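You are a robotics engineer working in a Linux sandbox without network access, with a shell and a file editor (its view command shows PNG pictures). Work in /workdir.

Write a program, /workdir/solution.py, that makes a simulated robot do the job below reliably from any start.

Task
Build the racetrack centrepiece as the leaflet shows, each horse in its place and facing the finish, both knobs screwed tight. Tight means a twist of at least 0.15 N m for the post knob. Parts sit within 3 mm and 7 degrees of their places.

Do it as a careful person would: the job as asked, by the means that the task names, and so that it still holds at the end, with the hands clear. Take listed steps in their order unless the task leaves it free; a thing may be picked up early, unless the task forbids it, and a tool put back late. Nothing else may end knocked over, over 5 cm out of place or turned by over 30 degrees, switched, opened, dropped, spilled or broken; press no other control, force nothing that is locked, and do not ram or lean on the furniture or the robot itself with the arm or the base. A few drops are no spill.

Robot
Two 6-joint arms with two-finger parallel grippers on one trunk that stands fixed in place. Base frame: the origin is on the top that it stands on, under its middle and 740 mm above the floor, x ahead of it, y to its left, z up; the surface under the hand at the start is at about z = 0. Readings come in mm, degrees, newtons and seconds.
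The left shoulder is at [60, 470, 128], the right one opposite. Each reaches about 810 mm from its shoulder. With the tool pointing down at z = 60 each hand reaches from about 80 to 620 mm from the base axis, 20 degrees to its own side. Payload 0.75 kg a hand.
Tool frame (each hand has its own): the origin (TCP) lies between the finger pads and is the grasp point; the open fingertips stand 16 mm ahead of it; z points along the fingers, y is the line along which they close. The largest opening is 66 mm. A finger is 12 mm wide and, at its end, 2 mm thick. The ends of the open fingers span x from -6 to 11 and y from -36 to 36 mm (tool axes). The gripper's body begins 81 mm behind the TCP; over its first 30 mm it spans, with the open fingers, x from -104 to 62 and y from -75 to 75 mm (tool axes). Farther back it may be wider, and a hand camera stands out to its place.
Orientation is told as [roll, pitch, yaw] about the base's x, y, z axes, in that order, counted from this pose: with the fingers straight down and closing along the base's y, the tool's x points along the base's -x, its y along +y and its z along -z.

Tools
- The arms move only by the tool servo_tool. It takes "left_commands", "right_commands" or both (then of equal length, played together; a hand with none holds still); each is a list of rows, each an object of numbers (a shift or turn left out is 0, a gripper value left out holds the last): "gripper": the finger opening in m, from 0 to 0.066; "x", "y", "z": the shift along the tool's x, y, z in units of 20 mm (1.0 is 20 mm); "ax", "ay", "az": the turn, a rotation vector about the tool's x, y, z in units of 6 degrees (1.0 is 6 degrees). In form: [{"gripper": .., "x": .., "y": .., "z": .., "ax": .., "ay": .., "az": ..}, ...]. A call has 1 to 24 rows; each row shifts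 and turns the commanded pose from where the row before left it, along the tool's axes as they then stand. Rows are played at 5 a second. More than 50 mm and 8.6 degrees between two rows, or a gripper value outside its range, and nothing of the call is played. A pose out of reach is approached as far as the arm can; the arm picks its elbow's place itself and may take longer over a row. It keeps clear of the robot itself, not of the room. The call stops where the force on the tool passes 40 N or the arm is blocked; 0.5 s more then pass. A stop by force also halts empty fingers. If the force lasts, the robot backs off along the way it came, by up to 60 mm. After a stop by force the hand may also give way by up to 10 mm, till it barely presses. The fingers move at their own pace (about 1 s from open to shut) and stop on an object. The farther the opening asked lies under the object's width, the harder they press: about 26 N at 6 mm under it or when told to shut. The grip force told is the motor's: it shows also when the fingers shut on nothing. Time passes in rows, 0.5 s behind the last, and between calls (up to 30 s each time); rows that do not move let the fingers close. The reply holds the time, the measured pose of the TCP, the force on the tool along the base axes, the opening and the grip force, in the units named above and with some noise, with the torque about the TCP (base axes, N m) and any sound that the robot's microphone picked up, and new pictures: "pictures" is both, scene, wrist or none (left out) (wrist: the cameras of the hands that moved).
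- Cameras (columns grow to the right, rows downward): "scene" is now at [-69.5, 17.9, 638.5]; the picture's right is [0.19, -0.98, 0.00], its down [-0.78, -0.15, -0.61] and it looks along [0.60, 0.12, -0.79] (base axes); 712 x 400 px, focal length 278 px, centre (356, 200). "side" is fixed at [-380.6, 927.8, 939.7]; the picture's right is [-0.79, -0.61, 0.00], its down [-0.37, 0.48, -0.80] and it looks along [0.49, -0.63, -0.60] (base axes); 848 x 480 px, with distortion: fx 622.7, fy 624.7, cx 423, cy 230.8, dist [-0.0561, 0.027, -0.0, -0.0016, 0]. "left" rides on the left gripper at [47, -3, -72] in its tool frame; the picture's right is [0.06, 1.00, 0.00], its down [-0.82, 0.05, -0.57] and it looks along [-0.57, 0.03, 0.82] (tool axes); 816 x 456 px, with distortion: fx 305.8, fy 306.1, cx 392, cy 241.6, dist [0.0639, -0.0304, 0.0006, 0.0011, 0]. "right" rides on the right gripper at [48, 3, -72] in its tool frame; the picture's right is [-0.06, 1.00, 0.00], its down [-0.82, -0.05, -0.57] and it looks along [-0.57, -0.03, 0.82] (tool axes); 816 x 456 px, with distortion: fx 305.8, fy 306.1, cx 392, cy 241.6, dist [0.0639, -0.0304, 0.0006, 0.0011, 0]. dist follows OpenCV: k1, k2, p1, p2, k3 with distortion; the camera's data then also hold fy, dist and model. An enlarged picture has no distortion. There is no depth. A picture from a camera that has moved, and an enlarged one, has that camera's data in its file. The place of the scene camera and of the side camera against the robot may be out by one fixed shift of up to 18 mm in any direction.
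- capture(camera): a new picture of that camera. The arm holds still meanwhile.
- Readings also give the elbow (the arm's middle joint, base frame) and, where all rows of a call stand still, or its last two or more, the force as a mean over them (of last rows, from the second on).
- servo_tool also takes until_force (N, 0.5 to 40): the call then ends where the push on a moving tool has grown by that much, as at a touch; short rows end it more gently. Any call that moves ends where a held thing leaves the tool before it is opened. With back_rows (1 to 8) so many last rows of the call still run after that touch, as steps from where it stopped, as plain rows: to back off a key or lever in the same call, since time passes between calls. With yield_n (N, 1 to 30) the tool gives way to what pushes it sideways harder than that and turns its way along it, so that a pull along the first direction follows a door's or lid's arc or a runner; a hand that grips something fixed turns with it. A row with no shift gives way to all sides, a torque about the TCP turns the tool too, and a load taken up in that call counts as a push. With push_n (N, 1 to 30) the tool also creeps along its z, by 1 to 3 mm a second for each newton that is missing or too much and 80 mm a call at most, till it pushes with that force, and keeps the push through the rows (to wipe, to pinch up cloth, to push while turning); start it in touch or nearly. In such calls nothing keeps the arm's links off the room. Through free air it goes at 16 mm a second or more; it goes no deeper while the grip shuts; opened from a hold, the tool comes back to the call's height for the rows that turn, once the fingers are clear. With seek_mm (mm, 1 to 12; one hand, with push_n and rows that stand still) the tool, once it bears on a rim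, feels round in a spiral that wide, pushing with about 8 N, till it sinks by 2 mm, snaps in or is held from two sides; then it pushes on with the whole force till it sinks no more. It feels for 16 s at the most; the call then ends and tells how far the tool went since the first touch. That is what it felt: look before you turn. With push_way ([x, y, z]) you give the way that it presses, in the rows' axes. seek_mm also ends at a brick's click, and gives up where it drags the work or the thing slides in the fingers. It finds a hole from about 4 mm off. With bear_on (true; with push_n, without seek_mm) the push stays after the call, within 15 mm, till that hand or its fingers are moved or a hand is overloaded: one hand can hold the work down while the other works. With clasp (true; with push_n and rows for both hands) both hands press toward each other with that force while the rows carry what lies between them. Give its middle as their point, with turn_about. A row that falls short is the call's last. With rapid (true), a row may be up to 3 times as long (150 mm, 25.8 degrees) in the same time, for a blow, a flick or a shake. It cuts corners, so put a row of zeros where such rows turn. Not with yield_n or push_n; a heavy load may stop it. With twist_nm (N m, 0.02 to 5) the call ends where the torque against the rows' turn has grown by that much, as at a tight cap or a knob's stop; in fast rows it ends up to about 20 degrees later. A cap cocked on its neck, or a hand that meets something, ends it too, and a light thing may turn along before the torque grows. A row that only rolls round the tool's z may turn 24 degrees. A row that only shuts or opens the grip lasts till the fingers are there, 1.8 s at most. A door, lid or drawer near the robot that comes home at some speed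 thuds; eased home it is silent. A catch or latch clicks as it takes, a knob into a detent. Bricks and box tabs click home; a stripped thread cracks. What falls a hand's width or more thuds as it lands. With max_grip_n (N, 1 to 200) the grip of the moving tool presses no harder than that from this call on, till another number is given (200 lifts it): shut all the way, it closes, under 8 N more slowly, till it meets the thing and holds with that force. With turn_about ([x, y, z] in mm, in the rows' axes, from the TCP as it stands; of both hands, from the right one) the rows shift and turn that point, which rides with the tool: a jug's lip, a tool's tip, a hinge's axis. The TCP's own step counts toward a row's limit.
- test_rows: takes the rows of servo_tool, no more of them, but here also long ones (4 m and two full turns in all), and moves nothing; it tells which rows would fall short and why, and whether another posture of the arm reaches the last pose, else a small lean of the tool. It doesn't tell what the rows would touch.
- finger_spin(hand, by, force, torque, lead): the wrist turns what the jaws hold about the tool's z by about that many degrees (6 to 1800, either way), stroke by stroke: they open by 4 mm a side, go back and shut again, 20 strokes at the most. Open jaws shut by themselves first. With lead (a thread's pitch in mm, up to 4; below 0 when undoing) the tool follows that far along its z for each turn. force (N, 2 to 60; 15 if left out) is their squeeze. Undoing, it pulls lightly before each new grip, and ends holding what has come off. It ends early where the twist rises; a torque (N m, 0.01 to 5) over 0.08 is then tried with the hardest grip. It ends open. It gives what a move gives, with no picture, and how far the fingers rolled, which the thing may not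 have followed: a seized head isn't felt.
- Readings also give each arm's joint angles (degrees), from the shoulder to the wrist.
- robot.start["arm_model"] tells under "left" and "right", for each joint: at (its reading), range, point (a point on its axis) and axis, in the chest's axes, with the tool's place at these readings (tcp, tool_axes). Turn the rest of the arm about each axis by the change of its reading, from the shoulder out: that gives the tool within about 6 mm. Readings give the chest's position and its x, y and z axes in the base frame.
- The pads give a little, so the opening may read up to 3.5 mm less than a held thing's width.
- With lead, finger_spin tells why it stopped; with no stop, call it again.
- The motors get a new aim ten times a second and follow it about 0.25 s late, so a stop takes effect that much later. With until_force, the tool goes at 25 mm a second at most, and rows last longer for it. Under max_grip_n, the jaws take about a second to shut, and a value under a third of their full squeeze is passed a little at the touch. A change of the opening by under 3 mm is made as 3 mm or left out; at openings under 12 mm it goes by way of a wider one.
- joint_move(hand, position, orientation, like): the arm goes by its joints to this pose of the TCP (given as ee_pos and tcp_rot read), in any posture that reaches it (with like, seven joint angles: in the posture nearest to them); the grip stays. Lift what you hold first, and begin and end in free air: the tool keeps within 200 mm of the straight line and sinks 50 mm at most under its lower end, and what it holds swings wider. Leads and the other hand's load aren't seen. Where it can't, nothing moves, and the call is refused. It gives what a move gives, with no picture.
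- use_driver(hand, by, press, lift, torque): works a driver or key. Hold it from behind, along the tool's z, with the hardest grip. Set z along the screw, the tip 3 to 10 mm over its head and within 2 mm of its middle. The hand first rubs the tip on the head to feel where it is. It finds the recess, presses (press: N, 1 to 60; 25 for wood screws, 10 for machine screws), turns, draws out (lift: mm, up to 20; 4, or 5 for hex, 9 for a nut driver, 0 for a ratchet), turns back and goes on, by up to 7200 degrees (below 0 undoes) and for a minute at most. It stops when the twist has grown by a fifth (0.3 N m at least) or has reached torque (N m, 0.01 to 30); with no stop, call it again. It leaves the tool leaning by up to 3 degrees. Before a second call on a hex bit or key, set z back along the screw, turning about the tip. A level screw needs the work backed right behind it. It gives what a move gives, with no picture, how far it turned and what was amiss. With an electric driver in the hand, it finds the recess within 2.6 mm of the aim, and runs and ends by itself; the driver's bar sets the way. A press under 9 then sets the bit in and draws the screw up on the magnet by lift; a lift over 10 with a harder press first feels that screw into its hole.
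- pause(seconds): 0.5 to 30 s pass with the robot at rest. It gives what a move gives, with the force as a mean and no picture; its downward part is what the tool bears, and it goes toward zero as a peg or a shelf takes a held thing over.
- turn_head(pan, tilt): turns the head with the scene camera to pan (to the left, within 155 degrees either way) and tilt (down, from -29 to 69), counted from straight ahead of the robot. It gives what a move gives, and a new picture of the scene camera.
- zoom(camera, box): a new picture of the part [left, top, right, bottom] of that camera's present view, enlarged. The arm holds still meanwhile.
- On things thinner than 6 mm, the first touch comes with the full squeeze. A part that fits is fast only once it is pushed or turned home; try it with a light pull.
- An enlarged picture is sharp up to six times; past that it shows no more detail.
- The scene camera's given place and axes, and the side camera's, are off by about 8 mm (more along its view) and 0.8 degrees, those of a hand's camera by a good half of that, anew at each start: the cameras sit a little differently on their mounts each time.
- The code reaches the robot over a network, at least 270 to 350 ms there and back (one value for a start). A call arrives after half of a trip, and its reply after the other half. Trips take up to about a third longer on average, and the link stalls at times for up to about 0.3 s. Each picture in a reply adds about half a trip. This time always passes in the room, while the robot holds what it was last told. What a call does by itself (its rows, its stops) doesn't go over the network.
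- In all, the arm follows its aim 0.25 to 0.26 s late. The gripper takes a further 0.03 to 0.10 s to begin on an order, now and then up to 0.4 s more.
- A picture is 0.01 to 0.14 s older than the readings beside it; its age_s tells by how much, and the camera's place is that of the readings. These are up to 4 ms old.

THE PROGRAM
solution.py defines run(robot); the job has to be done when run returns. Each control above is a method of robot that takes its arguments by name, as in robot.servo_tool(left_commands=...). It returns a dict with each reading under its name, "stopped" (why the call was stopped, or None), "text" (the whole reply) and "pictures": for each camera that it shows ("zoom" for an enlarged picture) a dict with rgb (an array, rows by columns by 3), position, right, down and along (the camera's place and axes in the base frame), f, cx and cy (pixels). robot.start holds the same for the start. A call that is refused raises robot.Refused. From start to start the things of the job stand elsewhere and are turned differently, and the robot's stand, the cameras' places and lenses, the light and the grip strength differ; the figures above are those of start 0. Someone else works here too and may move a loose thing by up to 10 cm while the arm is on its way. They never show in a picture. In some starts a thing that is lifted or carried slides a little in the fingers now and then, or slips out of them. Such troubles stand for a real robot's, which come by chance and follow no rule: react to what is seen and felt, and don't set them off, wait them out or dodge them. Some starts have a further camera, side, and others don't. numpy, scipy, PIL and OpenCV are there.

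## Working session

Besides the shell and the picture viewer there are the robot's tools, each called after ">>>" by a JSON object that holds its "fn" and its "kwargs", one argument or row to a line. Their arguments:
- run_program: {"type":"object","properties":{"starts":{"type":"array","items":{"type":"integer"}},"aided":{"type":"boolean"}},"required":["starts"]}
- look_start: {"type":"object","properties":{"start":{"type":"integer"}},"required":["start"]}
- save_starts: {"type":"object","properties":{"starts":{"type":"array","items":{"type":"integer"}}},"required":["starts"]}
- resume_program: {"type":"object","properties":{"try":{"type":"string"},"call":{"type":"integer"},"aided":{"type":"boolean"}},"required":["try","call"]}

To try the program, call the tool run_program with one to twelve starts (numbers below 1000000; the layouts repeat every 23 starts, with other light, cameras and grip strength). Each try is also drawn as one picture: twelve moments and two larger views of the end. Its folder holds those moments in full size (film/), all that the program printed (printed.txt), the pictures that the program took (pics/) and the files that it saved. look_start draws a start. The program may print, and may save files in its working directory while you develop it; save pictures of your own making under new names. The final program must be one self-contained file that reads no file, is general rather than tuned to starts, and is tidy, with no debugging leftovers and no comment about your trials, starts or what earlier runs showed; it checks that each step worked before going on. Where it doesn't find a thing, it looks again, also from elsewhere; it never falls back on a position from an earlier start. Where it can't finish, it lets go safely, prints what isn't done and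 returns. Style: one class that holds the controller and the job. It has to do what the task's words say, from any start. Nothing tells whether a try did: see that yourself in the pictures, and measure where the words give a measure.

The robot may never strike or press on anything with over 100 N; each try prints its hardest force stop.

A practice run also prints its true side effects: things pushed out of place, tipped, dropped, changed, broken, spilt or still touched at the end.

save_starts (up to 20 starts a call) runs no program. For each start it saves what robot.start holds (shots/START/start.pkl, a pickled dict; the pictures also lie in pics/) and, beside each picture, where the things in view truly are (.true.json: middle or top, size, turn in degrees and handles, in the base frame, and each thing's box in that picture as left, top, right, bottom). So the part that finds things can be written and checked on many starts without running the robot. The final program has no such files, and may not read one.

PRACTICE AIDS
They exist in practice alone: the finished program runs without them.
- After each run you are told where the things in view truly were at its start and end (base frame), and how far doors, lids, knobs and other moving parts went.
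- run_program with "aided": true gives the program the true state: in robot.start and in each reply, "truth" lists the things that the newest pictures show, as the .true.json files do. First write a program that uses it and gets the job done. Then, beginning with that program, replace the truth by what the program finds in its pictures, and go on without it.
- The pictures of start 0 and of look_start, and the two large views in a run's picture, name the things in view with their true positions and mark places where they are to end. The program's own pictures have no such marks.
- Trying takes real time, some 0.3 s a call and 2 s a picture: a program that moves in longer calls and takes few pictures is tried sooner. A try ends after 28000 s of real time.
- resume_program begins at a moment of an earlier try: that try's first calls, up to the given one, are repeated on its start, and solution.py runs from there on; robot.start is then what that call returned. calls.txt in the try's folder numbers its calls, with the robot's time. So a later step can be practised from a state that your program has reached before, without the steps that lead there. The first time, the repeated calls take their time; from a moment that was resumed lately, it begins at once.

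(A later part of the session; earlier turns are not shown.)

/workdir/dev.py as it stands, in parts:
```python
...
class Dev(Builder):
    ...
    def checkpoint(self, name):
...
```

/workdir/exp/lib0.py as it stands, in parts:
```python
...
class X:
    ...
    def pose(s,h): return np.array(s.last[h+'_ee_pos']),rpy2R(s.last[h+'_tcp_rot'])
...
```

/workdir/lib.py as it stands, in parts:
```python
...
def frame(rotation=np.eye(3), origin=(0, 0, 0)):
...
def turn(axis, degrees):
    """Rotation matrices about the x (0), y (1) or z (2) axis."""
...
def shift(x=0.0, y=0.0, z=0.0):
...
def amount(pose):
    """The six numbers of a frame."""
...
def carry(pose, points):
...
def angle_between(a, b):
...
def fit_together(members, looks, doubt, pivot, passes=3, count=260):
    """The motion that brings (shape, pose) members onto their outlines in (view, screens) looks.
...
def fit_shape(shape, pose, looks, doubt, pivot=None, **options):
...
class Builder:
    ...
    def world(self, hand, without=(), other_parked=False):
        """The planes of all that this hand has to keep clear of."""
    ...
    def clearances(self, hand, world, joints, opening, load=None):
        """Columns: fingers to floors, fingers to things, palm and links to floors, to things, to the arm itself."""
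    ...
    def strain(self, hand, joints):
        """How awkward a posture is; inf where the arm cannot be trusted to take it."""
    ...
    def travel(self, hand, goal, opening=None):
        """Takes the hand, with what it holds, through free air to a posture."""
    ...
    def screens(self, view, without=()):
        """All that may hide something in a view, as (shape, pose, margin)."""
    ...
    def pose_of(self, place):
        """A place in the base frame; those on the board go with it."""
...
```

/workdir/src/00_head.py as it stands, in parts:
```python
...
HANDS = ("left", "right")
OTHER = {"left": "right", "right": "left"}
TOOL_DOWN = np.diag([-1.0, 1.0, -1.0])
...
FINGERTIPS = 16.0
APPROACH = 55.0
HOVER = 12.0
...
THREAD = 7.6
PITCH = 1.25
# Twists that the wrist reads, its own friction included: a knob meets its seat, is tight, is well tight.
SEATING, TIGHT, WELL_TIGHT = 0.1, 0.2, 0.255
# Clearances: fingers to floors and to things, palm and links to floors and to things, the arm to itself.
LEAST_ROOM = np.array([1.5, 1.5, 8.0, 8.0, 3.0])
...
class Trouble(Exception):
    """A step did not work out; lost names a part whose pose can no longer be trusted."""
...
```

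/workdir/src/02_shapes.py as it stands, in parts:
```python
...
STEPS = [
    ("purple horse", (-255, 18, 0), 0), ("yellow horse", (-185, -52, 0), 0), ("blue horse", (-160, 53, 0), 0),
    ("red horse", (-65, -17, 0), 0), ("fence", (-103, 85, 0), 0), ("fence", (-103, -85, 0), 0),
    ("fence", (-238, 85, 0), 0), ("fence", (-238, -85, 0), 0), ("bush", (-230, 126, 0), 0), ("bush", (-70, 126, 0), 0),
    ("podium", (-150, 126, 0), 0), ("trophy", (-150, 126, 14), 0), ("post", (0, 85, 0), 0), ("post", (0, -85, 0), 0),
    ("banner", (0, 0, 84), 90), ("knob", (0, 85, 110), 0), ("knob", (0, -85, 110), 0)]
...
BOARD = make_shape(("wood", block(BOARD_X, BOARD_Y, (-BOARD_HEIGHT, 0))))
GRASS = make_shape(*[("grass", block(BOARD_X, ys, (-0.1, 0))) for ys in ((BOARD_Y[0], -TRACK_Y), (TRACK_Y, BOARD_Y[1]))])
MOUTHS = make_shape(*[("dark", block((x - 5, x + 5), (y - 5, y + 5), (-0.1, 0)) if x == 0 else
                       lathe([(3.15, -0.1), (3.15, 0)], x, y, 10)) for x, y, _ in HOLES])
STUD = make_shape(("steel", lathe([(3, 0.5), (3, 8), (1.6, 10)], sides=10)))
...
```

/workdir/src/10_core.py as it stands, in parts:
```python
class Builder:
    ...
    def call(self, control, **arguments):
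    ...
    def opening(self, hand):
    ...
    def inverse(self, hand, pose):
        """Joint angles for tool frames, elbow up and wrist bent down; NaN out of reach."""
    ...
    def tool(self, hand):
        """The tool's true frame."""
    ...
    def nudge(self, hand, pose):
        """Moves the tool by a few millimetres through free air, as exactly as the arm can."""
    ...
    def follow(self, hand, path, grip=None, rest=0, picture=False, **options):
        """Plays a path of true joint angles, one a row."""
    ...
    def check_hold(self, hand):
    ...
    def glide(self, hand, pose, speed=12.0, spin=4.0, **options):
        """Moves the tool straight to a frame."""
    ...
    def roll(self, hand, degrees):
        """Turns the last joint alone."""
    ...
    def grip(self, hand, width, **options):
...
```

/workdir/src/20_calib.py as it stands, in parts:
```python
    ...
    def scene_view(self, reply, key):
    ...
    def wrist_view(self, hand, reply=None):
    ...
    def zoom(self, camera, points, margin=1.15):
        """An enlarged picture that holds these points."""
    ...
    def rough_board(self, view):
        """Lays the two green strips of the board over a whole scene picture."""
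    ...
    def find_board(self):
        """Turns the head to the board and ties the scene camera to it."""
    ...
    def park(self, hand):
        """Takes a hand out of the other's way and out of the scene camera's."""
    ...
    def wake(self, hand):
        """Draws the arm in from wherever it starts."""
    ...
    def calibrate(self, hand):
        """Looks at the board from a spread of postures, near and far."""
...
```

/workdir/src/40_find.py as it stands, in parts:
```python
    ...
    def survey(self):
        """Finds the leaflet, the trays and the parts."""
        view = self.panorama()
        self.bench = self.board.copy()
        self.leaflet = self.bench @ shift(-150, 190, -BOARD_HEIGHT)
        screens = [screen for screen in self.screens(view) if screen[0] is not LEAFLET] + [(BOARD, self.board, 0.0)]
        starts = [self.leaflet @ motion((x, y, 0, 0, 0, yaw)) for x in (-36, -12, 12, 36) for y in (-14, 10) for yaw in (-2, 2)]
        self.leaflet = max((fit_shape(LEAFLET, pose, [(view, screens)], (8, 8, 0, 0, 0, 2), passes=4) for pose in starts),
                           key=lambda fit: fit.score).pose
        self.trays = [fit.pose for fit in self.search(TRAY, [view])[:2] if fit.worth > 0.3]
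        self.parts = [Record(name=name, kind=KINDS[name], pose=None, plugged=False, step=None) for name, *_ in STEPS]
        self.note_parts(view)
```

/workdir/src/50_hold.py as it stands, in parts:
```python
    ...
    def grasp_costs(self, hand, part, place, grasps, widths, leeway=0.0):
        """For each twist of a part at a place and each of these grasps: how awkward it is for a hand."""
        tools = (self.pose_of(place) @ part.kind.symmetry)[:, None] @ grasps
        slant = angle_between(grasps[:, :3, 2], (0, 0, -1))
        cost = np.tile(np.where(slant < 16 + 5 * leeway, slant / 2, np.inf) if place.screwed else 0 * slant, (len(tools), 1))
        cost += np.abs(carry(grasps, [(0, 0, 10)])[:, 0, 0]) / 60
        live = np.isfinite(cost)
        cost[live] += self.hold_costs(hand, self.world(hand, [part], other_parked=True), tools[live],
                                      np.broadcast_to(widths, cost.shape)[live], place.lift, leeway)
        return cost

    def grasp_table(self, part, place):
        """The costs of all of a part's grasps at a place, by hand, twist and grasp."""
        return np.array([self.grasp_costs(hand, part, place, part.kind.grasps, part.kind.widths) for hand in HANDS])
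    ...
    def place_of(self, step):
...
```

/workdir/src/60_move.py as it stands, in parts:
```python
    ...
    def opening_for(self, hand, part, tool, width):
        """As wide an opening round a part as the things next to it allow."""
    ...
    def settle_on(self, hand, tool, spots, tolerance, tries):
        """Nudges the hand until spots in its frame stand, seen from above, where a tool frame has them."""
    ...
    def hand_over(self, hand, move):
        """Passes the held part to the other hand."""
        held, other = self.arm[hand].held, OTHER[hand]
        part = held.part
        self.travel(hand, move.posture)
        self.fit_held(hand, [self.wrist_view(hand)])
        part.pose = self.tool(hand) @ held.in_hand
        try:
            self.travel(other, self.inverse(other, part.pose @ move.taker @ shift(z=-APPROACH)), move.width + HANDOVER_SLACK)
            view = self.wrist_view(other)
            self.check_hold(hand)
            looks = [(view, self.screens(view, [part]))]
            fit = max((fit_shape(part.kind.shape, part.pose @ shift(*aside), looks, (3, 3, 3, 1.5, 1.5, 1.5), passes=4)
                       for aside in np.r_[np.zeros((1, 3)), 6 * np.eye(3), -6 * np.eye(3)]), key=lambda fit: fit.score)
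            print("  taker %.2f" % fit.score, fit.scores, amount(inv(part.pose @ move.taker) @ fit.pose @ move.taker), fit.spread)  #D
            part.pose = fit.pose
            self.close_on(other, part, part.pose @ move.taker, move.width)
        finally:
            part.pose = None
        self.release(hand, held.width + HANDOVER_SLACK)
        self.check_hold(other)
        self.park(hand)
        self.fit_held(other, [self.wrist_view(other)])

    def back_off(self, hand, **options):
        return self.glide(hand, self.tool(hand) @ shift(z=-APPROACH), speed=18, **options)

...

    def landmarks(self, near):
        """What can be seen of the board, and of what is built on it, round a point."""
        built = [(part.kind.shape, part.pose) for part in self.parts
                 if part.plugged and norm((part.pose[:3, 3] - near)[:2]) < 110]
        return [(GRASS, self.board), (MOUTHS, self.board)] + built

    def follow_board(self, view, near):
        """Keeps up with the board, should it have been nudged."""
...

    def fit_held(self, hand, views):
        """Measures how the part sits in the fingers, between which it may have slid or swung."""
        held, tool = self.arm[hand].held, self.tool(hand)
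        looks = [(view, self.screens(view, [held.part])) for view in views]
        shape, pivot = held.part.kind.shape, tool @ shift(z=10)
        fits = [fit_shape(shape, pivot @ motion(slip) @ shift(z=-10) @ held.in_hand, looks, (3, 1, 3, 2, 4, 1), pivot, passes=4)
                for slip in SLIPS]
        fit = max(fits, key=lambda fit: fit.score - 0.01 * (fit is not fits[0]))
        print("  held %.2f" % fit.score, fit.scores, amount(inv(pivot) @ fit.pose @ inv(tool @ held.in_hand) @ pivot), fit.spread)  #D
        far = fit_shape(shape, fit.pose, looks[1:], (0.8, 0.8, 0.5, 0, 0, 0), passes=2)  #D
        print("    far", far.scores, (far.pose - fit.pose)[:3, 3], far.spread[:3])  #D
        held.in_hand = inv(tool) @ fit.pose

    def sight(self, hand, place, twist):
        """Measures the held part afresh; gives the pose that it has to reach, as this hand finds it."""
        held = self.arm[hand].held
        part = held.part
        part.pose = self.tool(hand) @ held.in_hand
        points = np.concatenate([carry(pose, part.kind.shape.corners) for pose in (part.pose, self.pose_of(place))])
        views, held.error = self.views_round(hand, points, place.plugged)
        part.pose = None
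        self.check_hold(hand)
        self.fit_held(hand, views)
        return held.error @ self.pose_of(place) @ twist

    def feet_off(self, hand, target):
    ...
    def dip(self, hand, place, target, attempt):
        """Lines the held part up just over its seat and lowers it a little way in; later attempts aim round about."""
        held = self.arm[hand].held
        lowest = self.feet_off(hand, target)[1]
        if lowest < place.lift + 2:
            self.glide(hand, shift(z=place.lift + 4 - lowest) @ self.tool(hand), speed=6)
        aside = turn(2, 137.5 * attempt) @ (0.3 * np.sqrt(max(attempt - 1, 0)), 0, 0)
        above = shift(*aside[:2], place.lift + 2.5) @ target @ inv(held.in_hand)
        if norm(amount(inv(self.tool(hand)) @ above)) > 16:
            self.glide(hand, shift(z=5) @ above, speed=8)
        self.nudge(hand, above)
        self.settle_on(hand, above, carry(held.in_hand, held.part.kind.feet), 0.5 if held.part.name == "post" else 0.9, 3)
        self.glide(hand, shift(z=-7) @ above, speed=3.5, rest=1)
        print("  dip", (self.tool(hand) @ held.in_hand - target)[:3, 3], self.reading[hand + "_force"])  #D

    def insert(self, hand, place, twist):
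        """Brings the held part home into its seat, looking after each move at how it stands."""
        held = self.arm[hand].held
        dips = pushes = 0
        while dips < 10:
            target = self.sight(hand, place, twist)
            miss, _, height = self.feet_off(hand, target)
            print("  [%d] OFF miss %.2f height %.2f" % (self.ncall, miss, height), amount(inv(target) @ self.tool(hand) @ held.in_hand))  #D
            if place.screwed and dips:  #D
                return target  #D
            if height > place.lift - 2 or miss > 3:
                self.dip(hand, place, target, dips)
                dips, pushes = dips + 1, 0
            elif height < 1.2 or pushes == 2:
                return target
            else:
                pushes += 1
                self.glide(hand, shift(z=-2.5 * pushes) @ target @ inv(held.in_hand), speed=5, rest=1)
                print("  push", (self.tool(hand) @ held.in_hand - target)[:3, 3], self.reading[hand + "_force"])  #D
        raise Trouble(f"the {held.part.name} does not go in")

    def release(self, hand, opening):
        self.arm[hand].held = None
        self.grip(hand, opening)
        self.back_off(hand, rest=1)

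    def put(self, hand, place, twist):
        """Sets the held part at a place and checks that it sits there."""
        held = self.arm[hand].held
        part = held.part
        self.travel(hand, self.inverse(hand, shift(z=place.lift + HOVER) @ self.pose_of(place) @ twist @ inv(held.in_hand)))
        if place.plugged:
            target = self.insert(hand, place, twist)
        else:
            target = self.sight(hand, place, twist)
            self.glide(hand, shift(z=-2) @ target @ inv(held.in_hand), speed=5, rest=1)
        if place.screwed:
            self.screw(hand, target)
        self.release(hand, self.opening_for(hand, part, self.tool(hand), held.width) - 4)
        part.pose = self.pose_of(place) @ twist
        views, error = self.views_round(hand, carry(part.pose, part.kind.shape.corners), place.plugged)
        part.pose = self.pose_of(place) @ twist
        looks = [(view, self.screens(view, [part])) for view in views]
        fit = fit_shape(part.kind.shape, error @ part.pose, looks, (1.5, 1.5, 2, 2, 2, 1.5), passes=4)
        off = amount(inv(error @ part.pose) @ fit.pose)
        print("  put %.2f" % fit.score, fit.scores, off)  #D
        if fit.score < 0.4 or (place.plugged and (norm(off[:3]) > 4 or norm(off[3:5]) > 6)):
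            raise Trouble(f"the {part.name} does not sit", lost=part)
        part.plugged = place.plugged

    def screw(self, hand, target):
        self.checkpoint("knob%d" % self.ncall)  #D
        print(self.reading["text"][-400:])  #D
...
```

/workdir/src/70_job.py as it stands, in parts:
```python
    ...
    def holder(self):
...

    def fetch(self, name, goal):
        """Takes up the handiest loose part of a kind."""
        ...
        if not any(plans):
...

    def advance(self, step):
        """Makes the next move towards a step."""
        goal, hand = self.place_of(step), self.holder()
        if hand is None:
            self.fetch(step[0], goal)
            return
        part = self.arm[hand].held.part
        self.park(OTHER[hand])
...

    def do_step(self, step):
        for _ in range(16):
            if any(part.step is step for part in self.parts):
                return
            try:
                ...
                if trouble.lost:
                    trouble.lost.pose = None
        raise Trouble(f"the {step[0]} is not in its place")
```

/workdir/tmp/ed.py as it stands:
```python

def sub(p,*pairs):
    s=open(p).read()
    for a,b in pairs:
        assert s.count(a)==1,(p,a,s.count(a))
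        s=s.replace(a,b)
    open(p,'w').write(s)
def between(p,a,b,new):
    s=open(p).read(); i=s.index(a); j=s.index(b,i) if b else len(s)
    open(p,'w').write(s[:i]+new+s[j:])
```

```bash
cd /workdir && python3 - <<'E'
import sys; sys.path.insert(0,'tmp')
from ed import *
between('src/60_move.py','    def landmarks(self, near):','    def fit_held(','''    def follow_board(self):
        """Keeps up with the board, should it have been moved."""
        def fit_board(view, pose):
            fit = fit_together([(GRASS, pose), (MOUTHS, pose)], [(view, self.screens(view))], (4, 4, 0, 0, 0, 1),
                               shift(*carry(pose, BOARD.middle)), 4, 500)
            return fit.score, fit.move @ pose

        score, board = fit_board(self.zoom("scene", carry(self.board, BOARD.corners)), self.board)
        print("  board %.2f" % score, amount(inv(self.board) @ board))  #D
        if score < 0.45:
            guess = self.rough_board(self.scene_view(self.call("capture", camera="scene"), "scene"))
            if guess is not None:
                guess[2, 3] = self.board[2, 3]
                score, board = fit_board(self.zoom("scene", carry(guess, BOARD.corners)), guess)
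        if score > 0.45:
            for part in self.parts:
                if part.plugged:
                    part.pose = board @ inv(self.board) @ part.pose
            self.board = board

    def view_error(self, view, place, far):
        """The motion that takes a place to where a view finds it, by the things round it; None if it does not."""
        near = self.pose_of(place)[:3, 3]
        built = [part for part in self.parts if part.plugged and norm((part.pose[:3, 3] - near)[:2]) < 110]
        if place.screwed:
            marks, sway = [(part.kind.shape, part.pose) for part in built if part.name == "banner"], (2.5, 2.5, 1, 0.7, 0.7, 0.8)
        else:
            marks, sway = [(GRASS, self.board), (MOUTHS, self.board)], (1.5, 1.5, 1, 0.2, 0.2, 0.3)
            marks += [(part.kind.shape, part.pose) for part in built if part.name != "banner"]
        pivot = frame(view.pose[:3, :3] if far else np.eye(3), near)
        looks = [(view, self.screens(view))]
        fit = max((fit_together(marks, looks, np.r_[(slack, slack, 1), sway[3:]] if far else sway, pivot, 4, 500)
                   for slack in ((1.5, 4) if far else (0,))), key=lambda fit: fit.score)
        print("  error %.2f" % fit.score, fit.scores, amount(inv(pivot) @ fit.move @ pivot), fit.spread[:3])  #D
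        return fit.move if fit.score > 0.3 else None

    def views_round(self, hand, points, place):
        """Views of some points from this hand, the head and the other hand, all tied to where this hand finds a place."""
        views, error = [self.wrist_view(hand)], np.eye(4)
        if place.plugged:
            far = [self.zoom(camera, points) for camera in ("scene", OTHER[hand])]
            found = self.view_error(views[0], place, False)
            error = error if found is None else found
            for view in far:
                found = self.view_error(view, place, True)
                if found is not None:
                    view.pose = error @ inv(found) @ view.pose
                    views.append(view)
        return views, error

''')
sub('src/60_move.py',
('''        views, held.error = self.views_round(hand, points, place.plugged)
        part.pose = None
        self.check_hold(hand)
        self.fit_held(hand, views)
        return held.error @ self.pose_of(place) @ twist
''','''        views, error = self.views_round(hand, points, place)
        part.pose = None
        self.check_hold(hand)
        self.fit_held(hand, views)
        seat = error @ self.pose_of(place)
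        if place.screwed:
            screen = [(part.kind.shape, self.tool(hand) @ held.in_hand, 1.0)]
            looks = [(view, self.screens(view, self.parts) + screen) for view in views]
            stud = fit_shape(STUD, seat, looks, (0.7, 0.7, 0, 0, 0, 0), count=60)
            print("  stud %.2f" % stud.score, stud.scores, (stud.pose - seat)[:3, 3], stud.spread[:2])  #D
            seat = stud.pose
        return seat @ twist
'''),
('''            if place.screwed and dips:  #D
                return target  #D
            if height > place.lift - 2 or miss > 3:
''','''            if height > max(place.lift - 2, home) or miss > 3:
'''),
("            elif height < 1.2 or pushes == 2:","            elif height < home or pushes == 2:"),
("        dips = pushes = 0\n","        home = 1.2 + THREAD * place.screwed\n        dips = pushes = 0\n"),
("0.5 if held.part.name == \"post\" else 0.9","0.5 if held.part.name in (\"post\", \"knob\") else 0.9"),
("        part = held.part\n        self.travel(hand, self.inverse(hand, shift(z=place.lift","        part = held.part\n        self.follow_board()\n        self.travel(hand, self.inverse(hand, shift(z=place.lift"),
("self.views_round(hand, carry(part.pose, part.kind.shape.corners), place.plugged)\n        part.pose = self.pose_of(place) @ twist\n","self.views_round(hand, carry(part.pose, part.kind.shape.corners), place)\n"),
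("        part.plugged = place.plugged\n","        part.pose, part.plugged = inv(error) @ fit.pose if part.name == \"banner\" else part.pose, place.plugged\n"),
)
between('src/60_move.py','    def screw(self',None,'''    # ------------------------------------------------------------ screwing a knob down

    def stroke(self, hand, knob, grasp):
        """The first and last angle of the longest clockwise turn that a hand can give an upright knob in a grasp."""
        angles = np.arange(0, 720, 6.0)
        joints = self.inverse(hand, knob @ frame(turn(2, -angles)) @ grasp)
        fine = np.isfinite(self.strain(hand, joints))
        if fine.any():
            room = self.clearances(hand, self.world(hand, self.parts[-2:]), joints[fine], 38)
            fine[fine] = np.all(room > LEAST_ROOM, 1)
        edges = np.flatnonzero(np.diff(np.r_[False, fine, False])).reshape(-1, 2)
        return max(((angles[a], angles[b - 1]) for a, b in edges), key=np.ptp, default=(0, 0))

    def orbit(self, hand, knob, grasp, start, end):
        """Carries the tool round a knob's axis from one angle to another."""
        if norm(np.r_[grasp[:2, 3], 30 * grasp[:2, 2]]) < 0.1:
            return self.roll(hand, end - start)
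        angles = np.linspace(start, end, int(abs(end - start) / 8) + 2)[1:]
        return self.follow(hand, self.inverse(hand, knob @ frame(turn(2, -angles)) @ grasp), rest=1)

    def wind(self, hand, knob, grasp, start, end, twists):
        """Turns a gripped knob until it is tight or the stroke ends, and notes the twists felt; gives the last angle."""
        angle = start
        while angle < end and not self.is_tight(twists):
            step = min(20 if twists[-1] < SEATING else 3, end - angle)
            self.orbit(hand, knob, grasp, angle, angle + step)
            twists.append(-self.tool(hand)[:3, 2] @ self.reading[hand + "_torque"])
            angle += step
        print("  wind %.0f" % (angle - start), np.array(twists[-8:]), (inv(knob) @ self.tool(hand))[:3, 3], self.opening(hand))  #D
        return angle

    @staticmethod
    def is_tight(twists):
        return min(twists[-2:]) > WELL_TIGHT or min(twists[-5:]) > TIGHT

    def screw(self, hand, seat):
        """Screws the held knob down its stud, stroke by stroke, until the wrist feels it tight."""
        self.checkpoint("knob%d" % self.ncall)  #D
        held = self.arm[hand].held
        part, twists = held.part, [0.0]
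        first = knob = shift(*(self.tool(hand) @ held.in_hand)[:3, 3])
        grasp = inv(knob) @ self.tool(hand)
        start, end = self.stroke(hand, knob, grasp)
        angle = turned = self.wind(hand, knob @ shift(z=-1), grasp, 0, min(end % 360, 240), twists)
        while not self.is_tight(twists):
            if turned > 1.7 * 360 * THREAD / PITCH:
                raise Trouble("the knob does not come tight")
            self.arm[hand].held = None
            self.grip(hand, held.width + 11)
            knob[2, 3] = max(first[2, 3] - turned / 360 * PITCH, seat[2, 3])
            if grasp is not None:
                pass
''')
E
```

```text
(no output)
```

```bash
cd /workdir && python3 - <<'E'
import sys; sys.path.insert(0,'tmp')
from ed import *
between('src/60_move.py','    # ------------------------------------------------------------ screwing',None,'')
s=open('src/60_move.py').read().rstrip()+'\n'; open('src/60_move.py','w').write(s)
open('src/65_screw.py','w').write('''
    # ------------------------------------------------------------ screwing a knob down

    def free_angles(self, hand, part, knob, grasp, angles):
        """At which angles, counted clockwise round a knob's axis, a hand can stand in a grasp."""
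        joints = self.inverse(hand, knob @ frame(turn(2, -angles)) @ grasp)
        free = np.isfinite(self.strain(hand, joints))
        if free.any():
            world = self.world(hand, [part], other_parked=True)
            free[free] = np.all(self.clearances(hand, world, joints[free], KNOB_OPENING) > LEAST_ROOM, 1)
        return free

    def plan_stroke(self, part, knob):
        """The hand, grasp and angles that give a knob a long turn with little lean, or None."""
        angles, strokes = np.arange(0, 720, 6.0), []
        for hand, lean in product(HANDS, (0, 5, -5, 10, -10, 16, -16, 23, -23)):
            grasp = frame(turn(1, lean) @ TOOL_DOWN, (0, 0, 16)) @ shift(z=4 - FINGERTIPS)
            free = np.all([self.free_angles(hand, part, shift(z=rise) @ knob, grasp @ shift(z=-back), angles)
                           for rise, back in ((-THREAD, 0), (2, 0), (0, 28))], 0)
            for first, after in np.flatnonzero(np.diff(np.r_[False, free, False])).reshape(-1, 2):
                start, end = angles[first], angles[after - 1]
                strokes.append(Record(hand=hand, grasp=grasp, start=start, end=end, worth=end - start - 4 * abs(lean)))
        return max((stroke for stroke in strokes if stroke.end > stroke.start + 20), key=lambda s: s.worth, default=None)

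    def orbit(self, hand, knob, grasp, start, end):
        """Carries the tool round a knob's axis from one angle to another."""
        if not grasp[:2, 2:].any():
            return self.roll(hand, end - start)
        angles = np.linspace(start, end, int(abs(end - start) / 8) + 2)[1:]
        return self.follow(hand, self.inverse(hand, knob @ frame(turn(2, -angles)) @ grasp), rest=1)

    def catch_thread(self, hand):
        """Gives a knob that has been set on its stud a first turn under a light push."""
        held = self.arm[hand].held
        knob = shift(*(self.tool(hand) @ held.in_hand)[:3, 3])
        grasp, angles = inv(knob) @ self.tool(hand), np.arange(6, 250, 6.0)
        free = np.minimum.accumulate(self.free_angles(hand, held.part, knob, grasp @ shift(z=-28), angles))
        if free.any():
            self.orbit(hand, shift(z=-1.2) @ knob, grasp, 0, angles[free][-1])
        print("  catch", 6 * free.sum(), (inv(knob) @ self.tool(hand) @ held.in_hand)[:3, 3], self.reading[hand + "_force"])  #D

    def wind(self, stroke, knob, twists):
        """Turns a gripped knob until it is tight or the stroke ends, and notes the twists felt; gives the last angle."""
        hand, angle = stroke.hand, stroke.start
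        while angle < stroke.end and not self.is_tight(twists):
            step = min(20 if twists[-1] < SEATING else 3, stroke.end - angle)
            self.orbit(hand, knob, stroke.grasp, angle, angle + step)
            twists.append(-self.tool(hand)[:3, 2] @ self.reading[hand + "_torque"])
            angle += step
        print("  wind %.0f" % (angle - stroke.start), np.array(twists[-8:]), (inv(knob) @ self.tool(hand))[:3, 3], self.opening(hand))  #D
        return angle

    @staticmethod
    def is_tight(twists):
        return min(twists[-2:]) > WELL_TIGHT or min(twists[-5:]) > TIGHT

    def tighten(self, part, place):
        """Screws a knob down its stud, stroke by stroke, until the wrist feels it tight."""
        seat = self.pose_of(place)[2, 3]
        stroke = self.plan_stroke(part, shift(*part.pose[:3, 3]))
        if stroke is None:
            raise Trouble("no hand can turn the knob")
        hand, grasp = stroke.hand, frame(turn(2, -stroke.start)) @ stroke.grasp
        print(f"[{self.ncall}] TIGHTEN", hand, angle_between(grasp[:3, 2], (0, 0, -1)).round(), stroke.start, stroke.end, "t", self.reading["t"])  #D
        self.park(OTHER[hand])
        self.travel(hand, self.inverse(hand, shift(*part.pose[:3, 3]) @ grasp @ shift(z=-28)), KNOB_OPENING)
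        twists, seen, turned = [0.0], [], 0
        while turned < 1.5 * 360 * THREAD / PITCH and not part.tight:
            view = self.wrist_view(hand)
            fit = fit_shape(part.kind.shape, part.pose, [(view, self.screens(view, [part]))], (2.5, 2.5, 0.4, 0, 0, 0), passes=4)
            print("  knob %.2f" % fit.score, (fit.pose - part.pose)[:3, 3])  #D
            if fit.score < 0.4:
                self.back_off(hand, 28)
                raise Trouble("the knob is not on its stud", lost=part)
            seen.append(fit.pose[:2, 3])
            knob = shift(*(seen[0] + seen[-1]) / 2, part.pose[2, 3])
            if not turned:
                self.glide(hand, knob @ grasp, speed=8)
            self.nudge(hand, knob @ grasp)
            self.settle_on(hand, knob @ grasp, [(0, 0, 12)], 0.9, 2)
            self.grip(hand, 0)
            angle = self.wind(stroke, knob, twists)
            self.grip(hand, KNOB_OPENING)
            turned += angle - stroke.start
            part.pose[2, 3] = max(part.pose[2, 3] - (angle - stroke.start) / 360 * PITCH, seat)
            part.tight = self.is_tight(twists)
            if not part.tight:
                self.orbit(hand, knob, stroke.grasp, angle, stroke.start)
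        print("  turned", turned, part.tight)  #D
        self.back_off(hand, 28, rest=1)
        self.check_seat(hand, part, place, self.pose_of(place), 1.5)
''')
sub('src/00_head.py',("PITCH = 1.25\n","PITCH = 1.25\nKNOB_OPENING = 37.0\n"))
between('src/60_move.py','    def back_off(','    # -----','''    def back_off(self, hand, distance=APPROACH, **options):
        return self.glide(hand, self.tool(hand) @ shift(z=-distance), speed=18, **options)

''')
between('src/60_move.py','    def release(',None,'''    def release(self, hand, opening, distance=APPROACH):
        self.arm[hand].held = None
        self.grip(hand, opening)
        self.back_off(hand, distance, rest=1)

    def check_seat(self, hand, part, place, pose, tolerance):
        """Looks whether a part that a hand has just left stands in a pose."""
        part.pose = pose
        views, error = self.views_round(hand, carry(pose, part.kind.shape.corners), place)
        looks = [(view, self.screens(view, [part])) for view in views]
        fit = fit_shape(part.kind.shape, error @ pose, looks, (1.5, 1.5, 2, 2, 2, 1.5), passes=4)
        off = amount(inv(error @ pose) @ fit.pose)
        print("  put %.2f" % fit.score, fit.scores, off)  #D
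        if fit.score < 0.4 or (place.plugged and (norm(off[:2]) > 4 or abs(off[2]) > tolerance or norm(off[3:5]) > 6)):
            raise Trouble(f"the {part.name} does not sit", lost=part)
        part.plugged = place.plugged
        if part.name == "banner" and place.plugged:
            part.pose = inv(error) @ fit.pose

    def put(self, hand, place, twist):
        """Sets the held part at a place and checks that it sits there."""
        held = self.arm[hand].held
        part = held.part
        self.follow_board()
        self.travel(hand, self.inverse(hand, shift(z=place.lift + HOVER) @ self.pose_of(place) @ twist @ inv(held.in_hand)))
        if place.plugged:
            self.insert(hand, place, twist)
        else:
            self.glide(hand, shift(z=-2) @ self.sight(hand, place, twist) @ inv(held.in_hand), speed=5, rest=1)
        if place.screwed:
            self.catch_thread(hand)
        opening = self.opening_for(hand, part, self.tool(hand), held.width) - 4
        self.release(hand, opening, 28 if place.screwed else APPROACH)
        self.check_seat(hand, part, place, shift(z=(THREAD - 0.5) * place.screwed) @ self.pose_of(place) @ twist, 3)
''')
sub('src/60_move.py',("                return target\n","                return\n"))
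sub('src/50_hold.py',('''np.broadcast_to(widths, cost.shape)[live], place.lift, leeway)
''','''np.broadcast_to(widths, cost.shape)[live], place.lift, leeway)
        if place.screwed:
            blocked = np.maximum.accumulate([np.roll(np.isinf(cost), ahead, 0) for ahead in range(1, 15)])
            cost += 2 * blocked.mean(0)
'''))
sub('src/40_find.py',("plugged=False, step=None)","plugged=False, step=None, tight=False)\n                     "))
sub('src/70_job.py',('''        goal, hand = self.place_of(step), self.holder()
''','''        goal, hand = self.place_of(step), self.holder()
        if self.part_at(step):
            self.tighten(self.part_at(step), goal)
            return
'''),('''            if any(part.step is step for part in self.parts):
''','''            part = self.part_at(step)
            if part and (part.tight or part.name != "knob"):
'''),('''    def fetch(self''','''    def part_at(self, step):
        return next((part for part in self.parts if part.step == step), None)

    def fetch(self'''),('''                    trouble.lost.pose = None
''','''                    vars(trouble.lost).update(pose=None, plugged=False, step=None, tight=False)
'''))
E
sed -n '/self.parts = \[Record/,+2p' src/40_find.py
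cat > exp/e9.py <<'E'
START=int(os.getcwd().split('start')[-1])
def main(b):
    for h in HANDS: b.wake(h)
    b.find_board()
    for h in HANDS: b.calibrate(h)
    print('board',amount(b.board),len(b.sightings))
    b.survey(); b.checkpoint('survey'); print([p.name for p in b.parts if p.pose is None])
    n=0
    try:
        for step in (STEPS[12:] if START>=23 else STEPS):
            b.do_step(step); n+=1; b.checkpoint(f's{n}')
    except Trouble as e: print('FAIL',e); print('FAIL',e,file=OUT)
    print('steps',n,'t',b.reading['t'],file=OUT)
E
./mkx.sh e9; cat tmp/lg.sh
```

```text
        self.parts = [Record(name=name, kind=KINDS[name], pose=None, plugged=False, step=None, tight=False)
                      for name, *_ in STEPS]
        self.note_parts(view)
#!/bin/bash
# brief log view
grep -v "^  board \|^  error\|^    far\|CHECKPOINT\|^  settle\|^  held\|\] pick\|\] put" $1/log.txt | cut -c1-${2:-150} | uniq
```

>>> {"fn": "run_program", "kwargs": {
  "starts": [29,34,26,24],
  "aided": true
}}

```text
start 29: the program ran to its end; ended at 751 s after 537 calls; force stops 0; side effects: none; picture: runs/020_start29/film.png
truly, at the start (base frame, mm): track fence middle [172.0, 322.0, 30.0], turned -125.0 degrees; track fence middle [213.0, 294.0, 30.0], turned -125.0 degrees; track fence middle [254.0, 265.0, 30.0], turned -125.0 degrees; track fence middle [295.0, 236.0, 30.0], turned -125.0 degrees; red racehorse middle [315.0, -324.0, 38.0], turned -92.0 degrees; blue racehorse middle [215.0, -320.0, 38.0], turned -92.0 degrees; yellow racehorse middle [365.0, -326.0, 38.0], turned -92.0 degrees; purple racehorse middle [265.0, -322.0, 38.0], turned -92.0 degrees; finish post middle [250.0, 390.0, 73.0], turned -125.0 degrees; finish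 post middle [315.0, 344.0, 73.0], turned -125.0 degrees; finish banner middle [578.0, -354.0, 13.0], turned 115.0 degrees; rose bush middle [97.0, -266.0, 26.0], turned 48.0 degrees; rose bush middle [437.0, -307.0, 26.0], turned 124.0 degrees; podium middle [467.0, -391.0, 16.0], turned 17.0 degrees; gold trophy middle [451.0, 443.0, 21.0], turned 110.0 degrees; post knob middle [537.0, 362.0, 12.0], turned 128.0 degrees
truly, at the end (base frame, mm): track fence middle [172.0, 322.0, 30.0], turned -125.0 degrees; track fence middle [213.0, 294.0, 30.0], turned -125.0 degrees; track fence middle [254.0, 265.0, 30.0], turned -125.0 degrees; track fence middle [295.0, 236.0, 30.0], turned -125.0 degrees; red racehorse middle [315.0, -324.0, 38.0], turned -92.0 degrees; blue racehorse middle [215.0, -320.0, 38.0], turned -92.0 degrees; yellow racehorse middle [365.0, -326.0, 38.0], turned -92.0 degrees; purple racehorse middle [265.0, -322.0, 38.0], turned -92.0 degrees; finish post middle [219.0, -164.0, 75.0], turned -96.0 degrees; finish post middle [388.0, -171.0, 75.0], turned -96.0 degrees; finish banner middle [303.0, -168.0, 118.0], turned 178.0 degrees; rose bush middle [97.0, -266.0, 26.0], turned 48.0 degrees; rose bush middle [437.0, -307.0, 26.0], turned 124.0 degrees; podium middle [467.0, -391.0, 16.0], turned 17.0 degrees; gold trophy middle [451.0, 443.0, 21.0], turned 110.0 degrees; post knob middle [388.0, -171.0, 147.0], turned 162.0 degrees
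steps 5 t 749.2

start 34: the program ran to its end; ended at 787 s after 451 calls; force stops 0; side effects: none; picture: runs/020_start34/film.png
truly, at the start (base frame, mm): track fence middle [364.0, 471.0, 30.0], turned -99.0 degrees; track fence middle [413.0, 463.0, 30.0], turned -99.0 degrees; track fence middle [462.0, 455.0, 30.0], turned -99.0 degrees; track fence middle [512.0, 447.0, 30.0], turned -99.0 degrees; red racehorse middle [364.0, -119.0, 38.0], turned -94.0 degrees; blue racehorse middle [264.0, -112.0, 38.0], turned -94.0 degrees; yellow racehorse middle [413.0, -122.0, 38.0], turned -94.0 degrees; purple racehorse middle [314.0, -116.0, 38.0], turned -94.0 degrees; finish post middle [405.0, 566.0, 73.0], turned -99.0 degrees; finish post middle [483.0, 553.0, 73.0], turned -99.0 degrees; finish banner middle [546.0, -257.0, 13.0], turned -132.0 degrees; rose bush middle [252.0, -302.0, 26.0], turned -41.0 degrees; rose bush middle [337.0, -299.0, 13.0], turned 24.0 degrees; podium middle [568.0, -131.0, 16.0], turned -12.0 degrees; gold trophy middle [491.0, 670.0, 21.0], turned 31.0 degrees; post knob middle [258.0, 394.0, 12.0], turned 51.0 degrees
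truly, at the end (base frame, mm): track fence middle [364.0, 471.0, 30.0], turned -99.0 degrees; track fence middle [413.0, 463.0, 30.0], turned -99.0 degrees; track fence middle [462.0, 455.0, 30.0], turned -99.0 degrees; track fence middle [512.0, 447.0, 30.0], turned -99.0 degrees; red racehorse middle [364.0, -119.0, 38.0], turned -94.0 degrees; blue racehorse middle [264.0, -112.0, 38.0], turned -94.0 degrees; yellow racehorse middle [413.0, -122.0, 38.0], turned -94.0 degrees; purple racehorse middle [314.0, -116.0, 38.0], turned -94.0 degrees; finish post middle [442.0, 31.0, 75.0], turned -98.0 degrees; finish post middle [272.0, 43.0, 75.0], turned 176.0 degrees; finish banner middle [357.0, 37.0, 118.0], turned 176.0 degrees; rose bush middle [252.0, -302.0, 26.0], turned -41.0 degrees; rose bush middle [337.0, -299.0, 13.0], turned 24.0 degrees; podium middle [568.0, -131.0, 16.0], turned -12.0 degrees; gold trophy middle [491.0, 670.0, 21.0], turned 31.0 degrees; post knob middle [442.0, 31.0, 146.0], turned -115.0 degrees
FAIL the knob is not in its place
steps 4 t 785.0

start 26: the program ran to its end; ended at 198 s after 104 calls; force stops 0; side effects: none; picture: runs/020_start26/film.png
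truly, at the start (base frame, mm): track fence middle [259.0, 501.0, 30.0], turned -87.0 degrees; track fence middle [309.0, 504.0, 30.0], turned -87.0 degrees; track fence middle [359.0, 507.0, 30.0], turned -87.0 degrees; track fence middle [409.0, 510.0, 30.0], turned -87.0 degrees; red racehorse middle [381.0, -65.0, 38.0], turned -85.0 degrees; blue racehorse middle [281.0, -73.0, 38.0], turned -85.0 degrees; yellow racehorse middle [431.0, -61.0, 38.0], turned -85.0 degrees; purple racehorse middle [331.0, -69.0, 38.0], turned -85.0 degrees; finish post middle [279.0, 602.0, 73.0], turned -87.0 degrees; finish post middle [358.0, 607.0, 73.0], turned -87.0 degrees; finish banner middle [610.0, -229.0, 13.0], turned -95.0 degrees; rose bush middle [88.0, -26.0, 26.0], turned 114.0 degrees; rose bush middle [130.0, -190.0, 26.0], turned -144.0 degrees; podium middle [67.0, -212.0, 16.0], turned 81.0 degrees; gold trophy middle [564.0, 530.0, 21.0], turned 5.0 degrees; post knob middle [643.0, 446.0, 12.0], turned -154.0 degrees
truly, at the end (base frame, mm): track fence middle [259.0, 501.0, 30.0], turned -87.0 degrees; track fence middle [309.0, 504.0, 30.0], turned -87.0 degrees; track fence middle [359.0, 507.0, 30.0], turned -87.0 degrees; track fence middle [409.0, 510.0, 30.0], turned -87.0 degrees; red racehorse middle [381.0, -65.0, 38.0], turned -85.0 degrees; blue racehorse middle [281.0, -73.0, 38.0], turned -85.0 degrees; yellow racehorse middle [431.0, -61.0, 38.0], turned -85.0 degrees; purple racehorse middle [331.0, -69.0, 38.0], turned -85.0 degrees; finish post middle [442.0, 63.0, 75.0], turned -93.0 degrees; finish post middle [273.0, 73.0, 75.0], turned 177.0 degrees; finish banner middle [610.0, -229.0, 13.0], turned -95.0 degrees; rose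 bush middle [88.0, -26.0, 26.0], turned 114.0 degrees; rose bush middle [130.0, -190.0, 26.0], turned -144.0 degrees; podium middle [67.0, -212.0, 16.0], turned 81.0 degrees; gold trophy middle [564.0, 530.0, 21.0], turned 5.0 degrees; post knob middle [643.0, 446.0, 12.0], turned -154.0 degrees
FAIL the banner is not in its place
steps 2 t 196.4

start 24: the program ran to its end; ended at 353 s after 203 calls; force stops 0; side effects: rt knob1 is still touched; picture: runs/020_start24/film.png
truly, at the start (base frame, mm): track fence middle [234.0, 364.0, 30.0], turned -91.0 degrees; track fence middle [284.0, 362.0, 30.0], turned -91.0 degrees; track fence middle [334.0, 361.0, 30.0], turned -91.0 degrees; track fence middle [384.0, 360.0, 30.0], turned -91.0 degrees; red racehorse middle [422.0, -205.0, 38.0], turned -93.0 degrees; blue racehorse middle [322.0, -199.0, 38.0], turned -93.0 degrees; yellow racehorse middle [472.0, -207.0, 38.0], turned -93.0 degrees; purple racehorse middle [372.0, -202.0, 38.0], turned -93.0 degrees; finish post middle [261.0, 463.0, 73.0], turned -91.0 degrees; finish post middle [341.0, 461.0, 73.0], turned -91.0 degrees; finish banner middle [615.0, -303.0, 13.0], turned -80.0 degrees; rose bush middle [595.0, -368.0, 13.0], turned -128.0 degrees; rose bush middle [115.0, -306.0, 26.0], turned -4.0 degrees; podium middle [223.0, -288.0, 16.0], turned -155.0 degrees; gold trophy middle [503.0, 529.0, 21.0], turned -90.0 degrees; post knob middle [333.0, 552.0, 12.0], turned 21.0 degrees
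truly, at the end (base frame, mm): track fence middle [234.0, 364.0, 30.0], turned -91.0 degrees; track fence middle [284.0, 362.0, 30.0], turned -91.0 degrees; track fence middle [334.0, 361.0, 30.0], turned -91.0 degrees; track fence middle [384.0, 360.0, 30.0], turned -91.0 degrees; red racehorse middle [422.0, -205.0, 38.0], turned -93.0 degrees; blue racehorse middle [322.0, -199.0, 38.0], turned -93.0 degrees; yellow racehorse middle [472.0, -207.0, 38.0], turned -93.0 degrees; purple racehorse middle [372.0, -202.0, 38.0], turned -93.0 degrees; finish post middle [260.0, -42.0, 75.0], turned 176.0 degrees; finish post middle [430.0, -51.0, 75.0], turned -3.0 degrees; finish banner middle [345.0, -46.0, 118.0], turned 177.0 degrees; rose bush middle [595.0, -368.0, 13.0], turned -128.0 degrees; rose bush middle [115.0, -306.0, 26.0], turned -4.0 degrees; podium middle [223.0, -288.0, 16.0], turned -155.0 degrees; gold trophy middle [503.0, 529.0, 21.0], turned -90.0 degrees; post knob middle [333.0, 552.0, 12.0], turned 21.0 degrees
FAIL the knob is not in its place
steps 3 t 352.0
```

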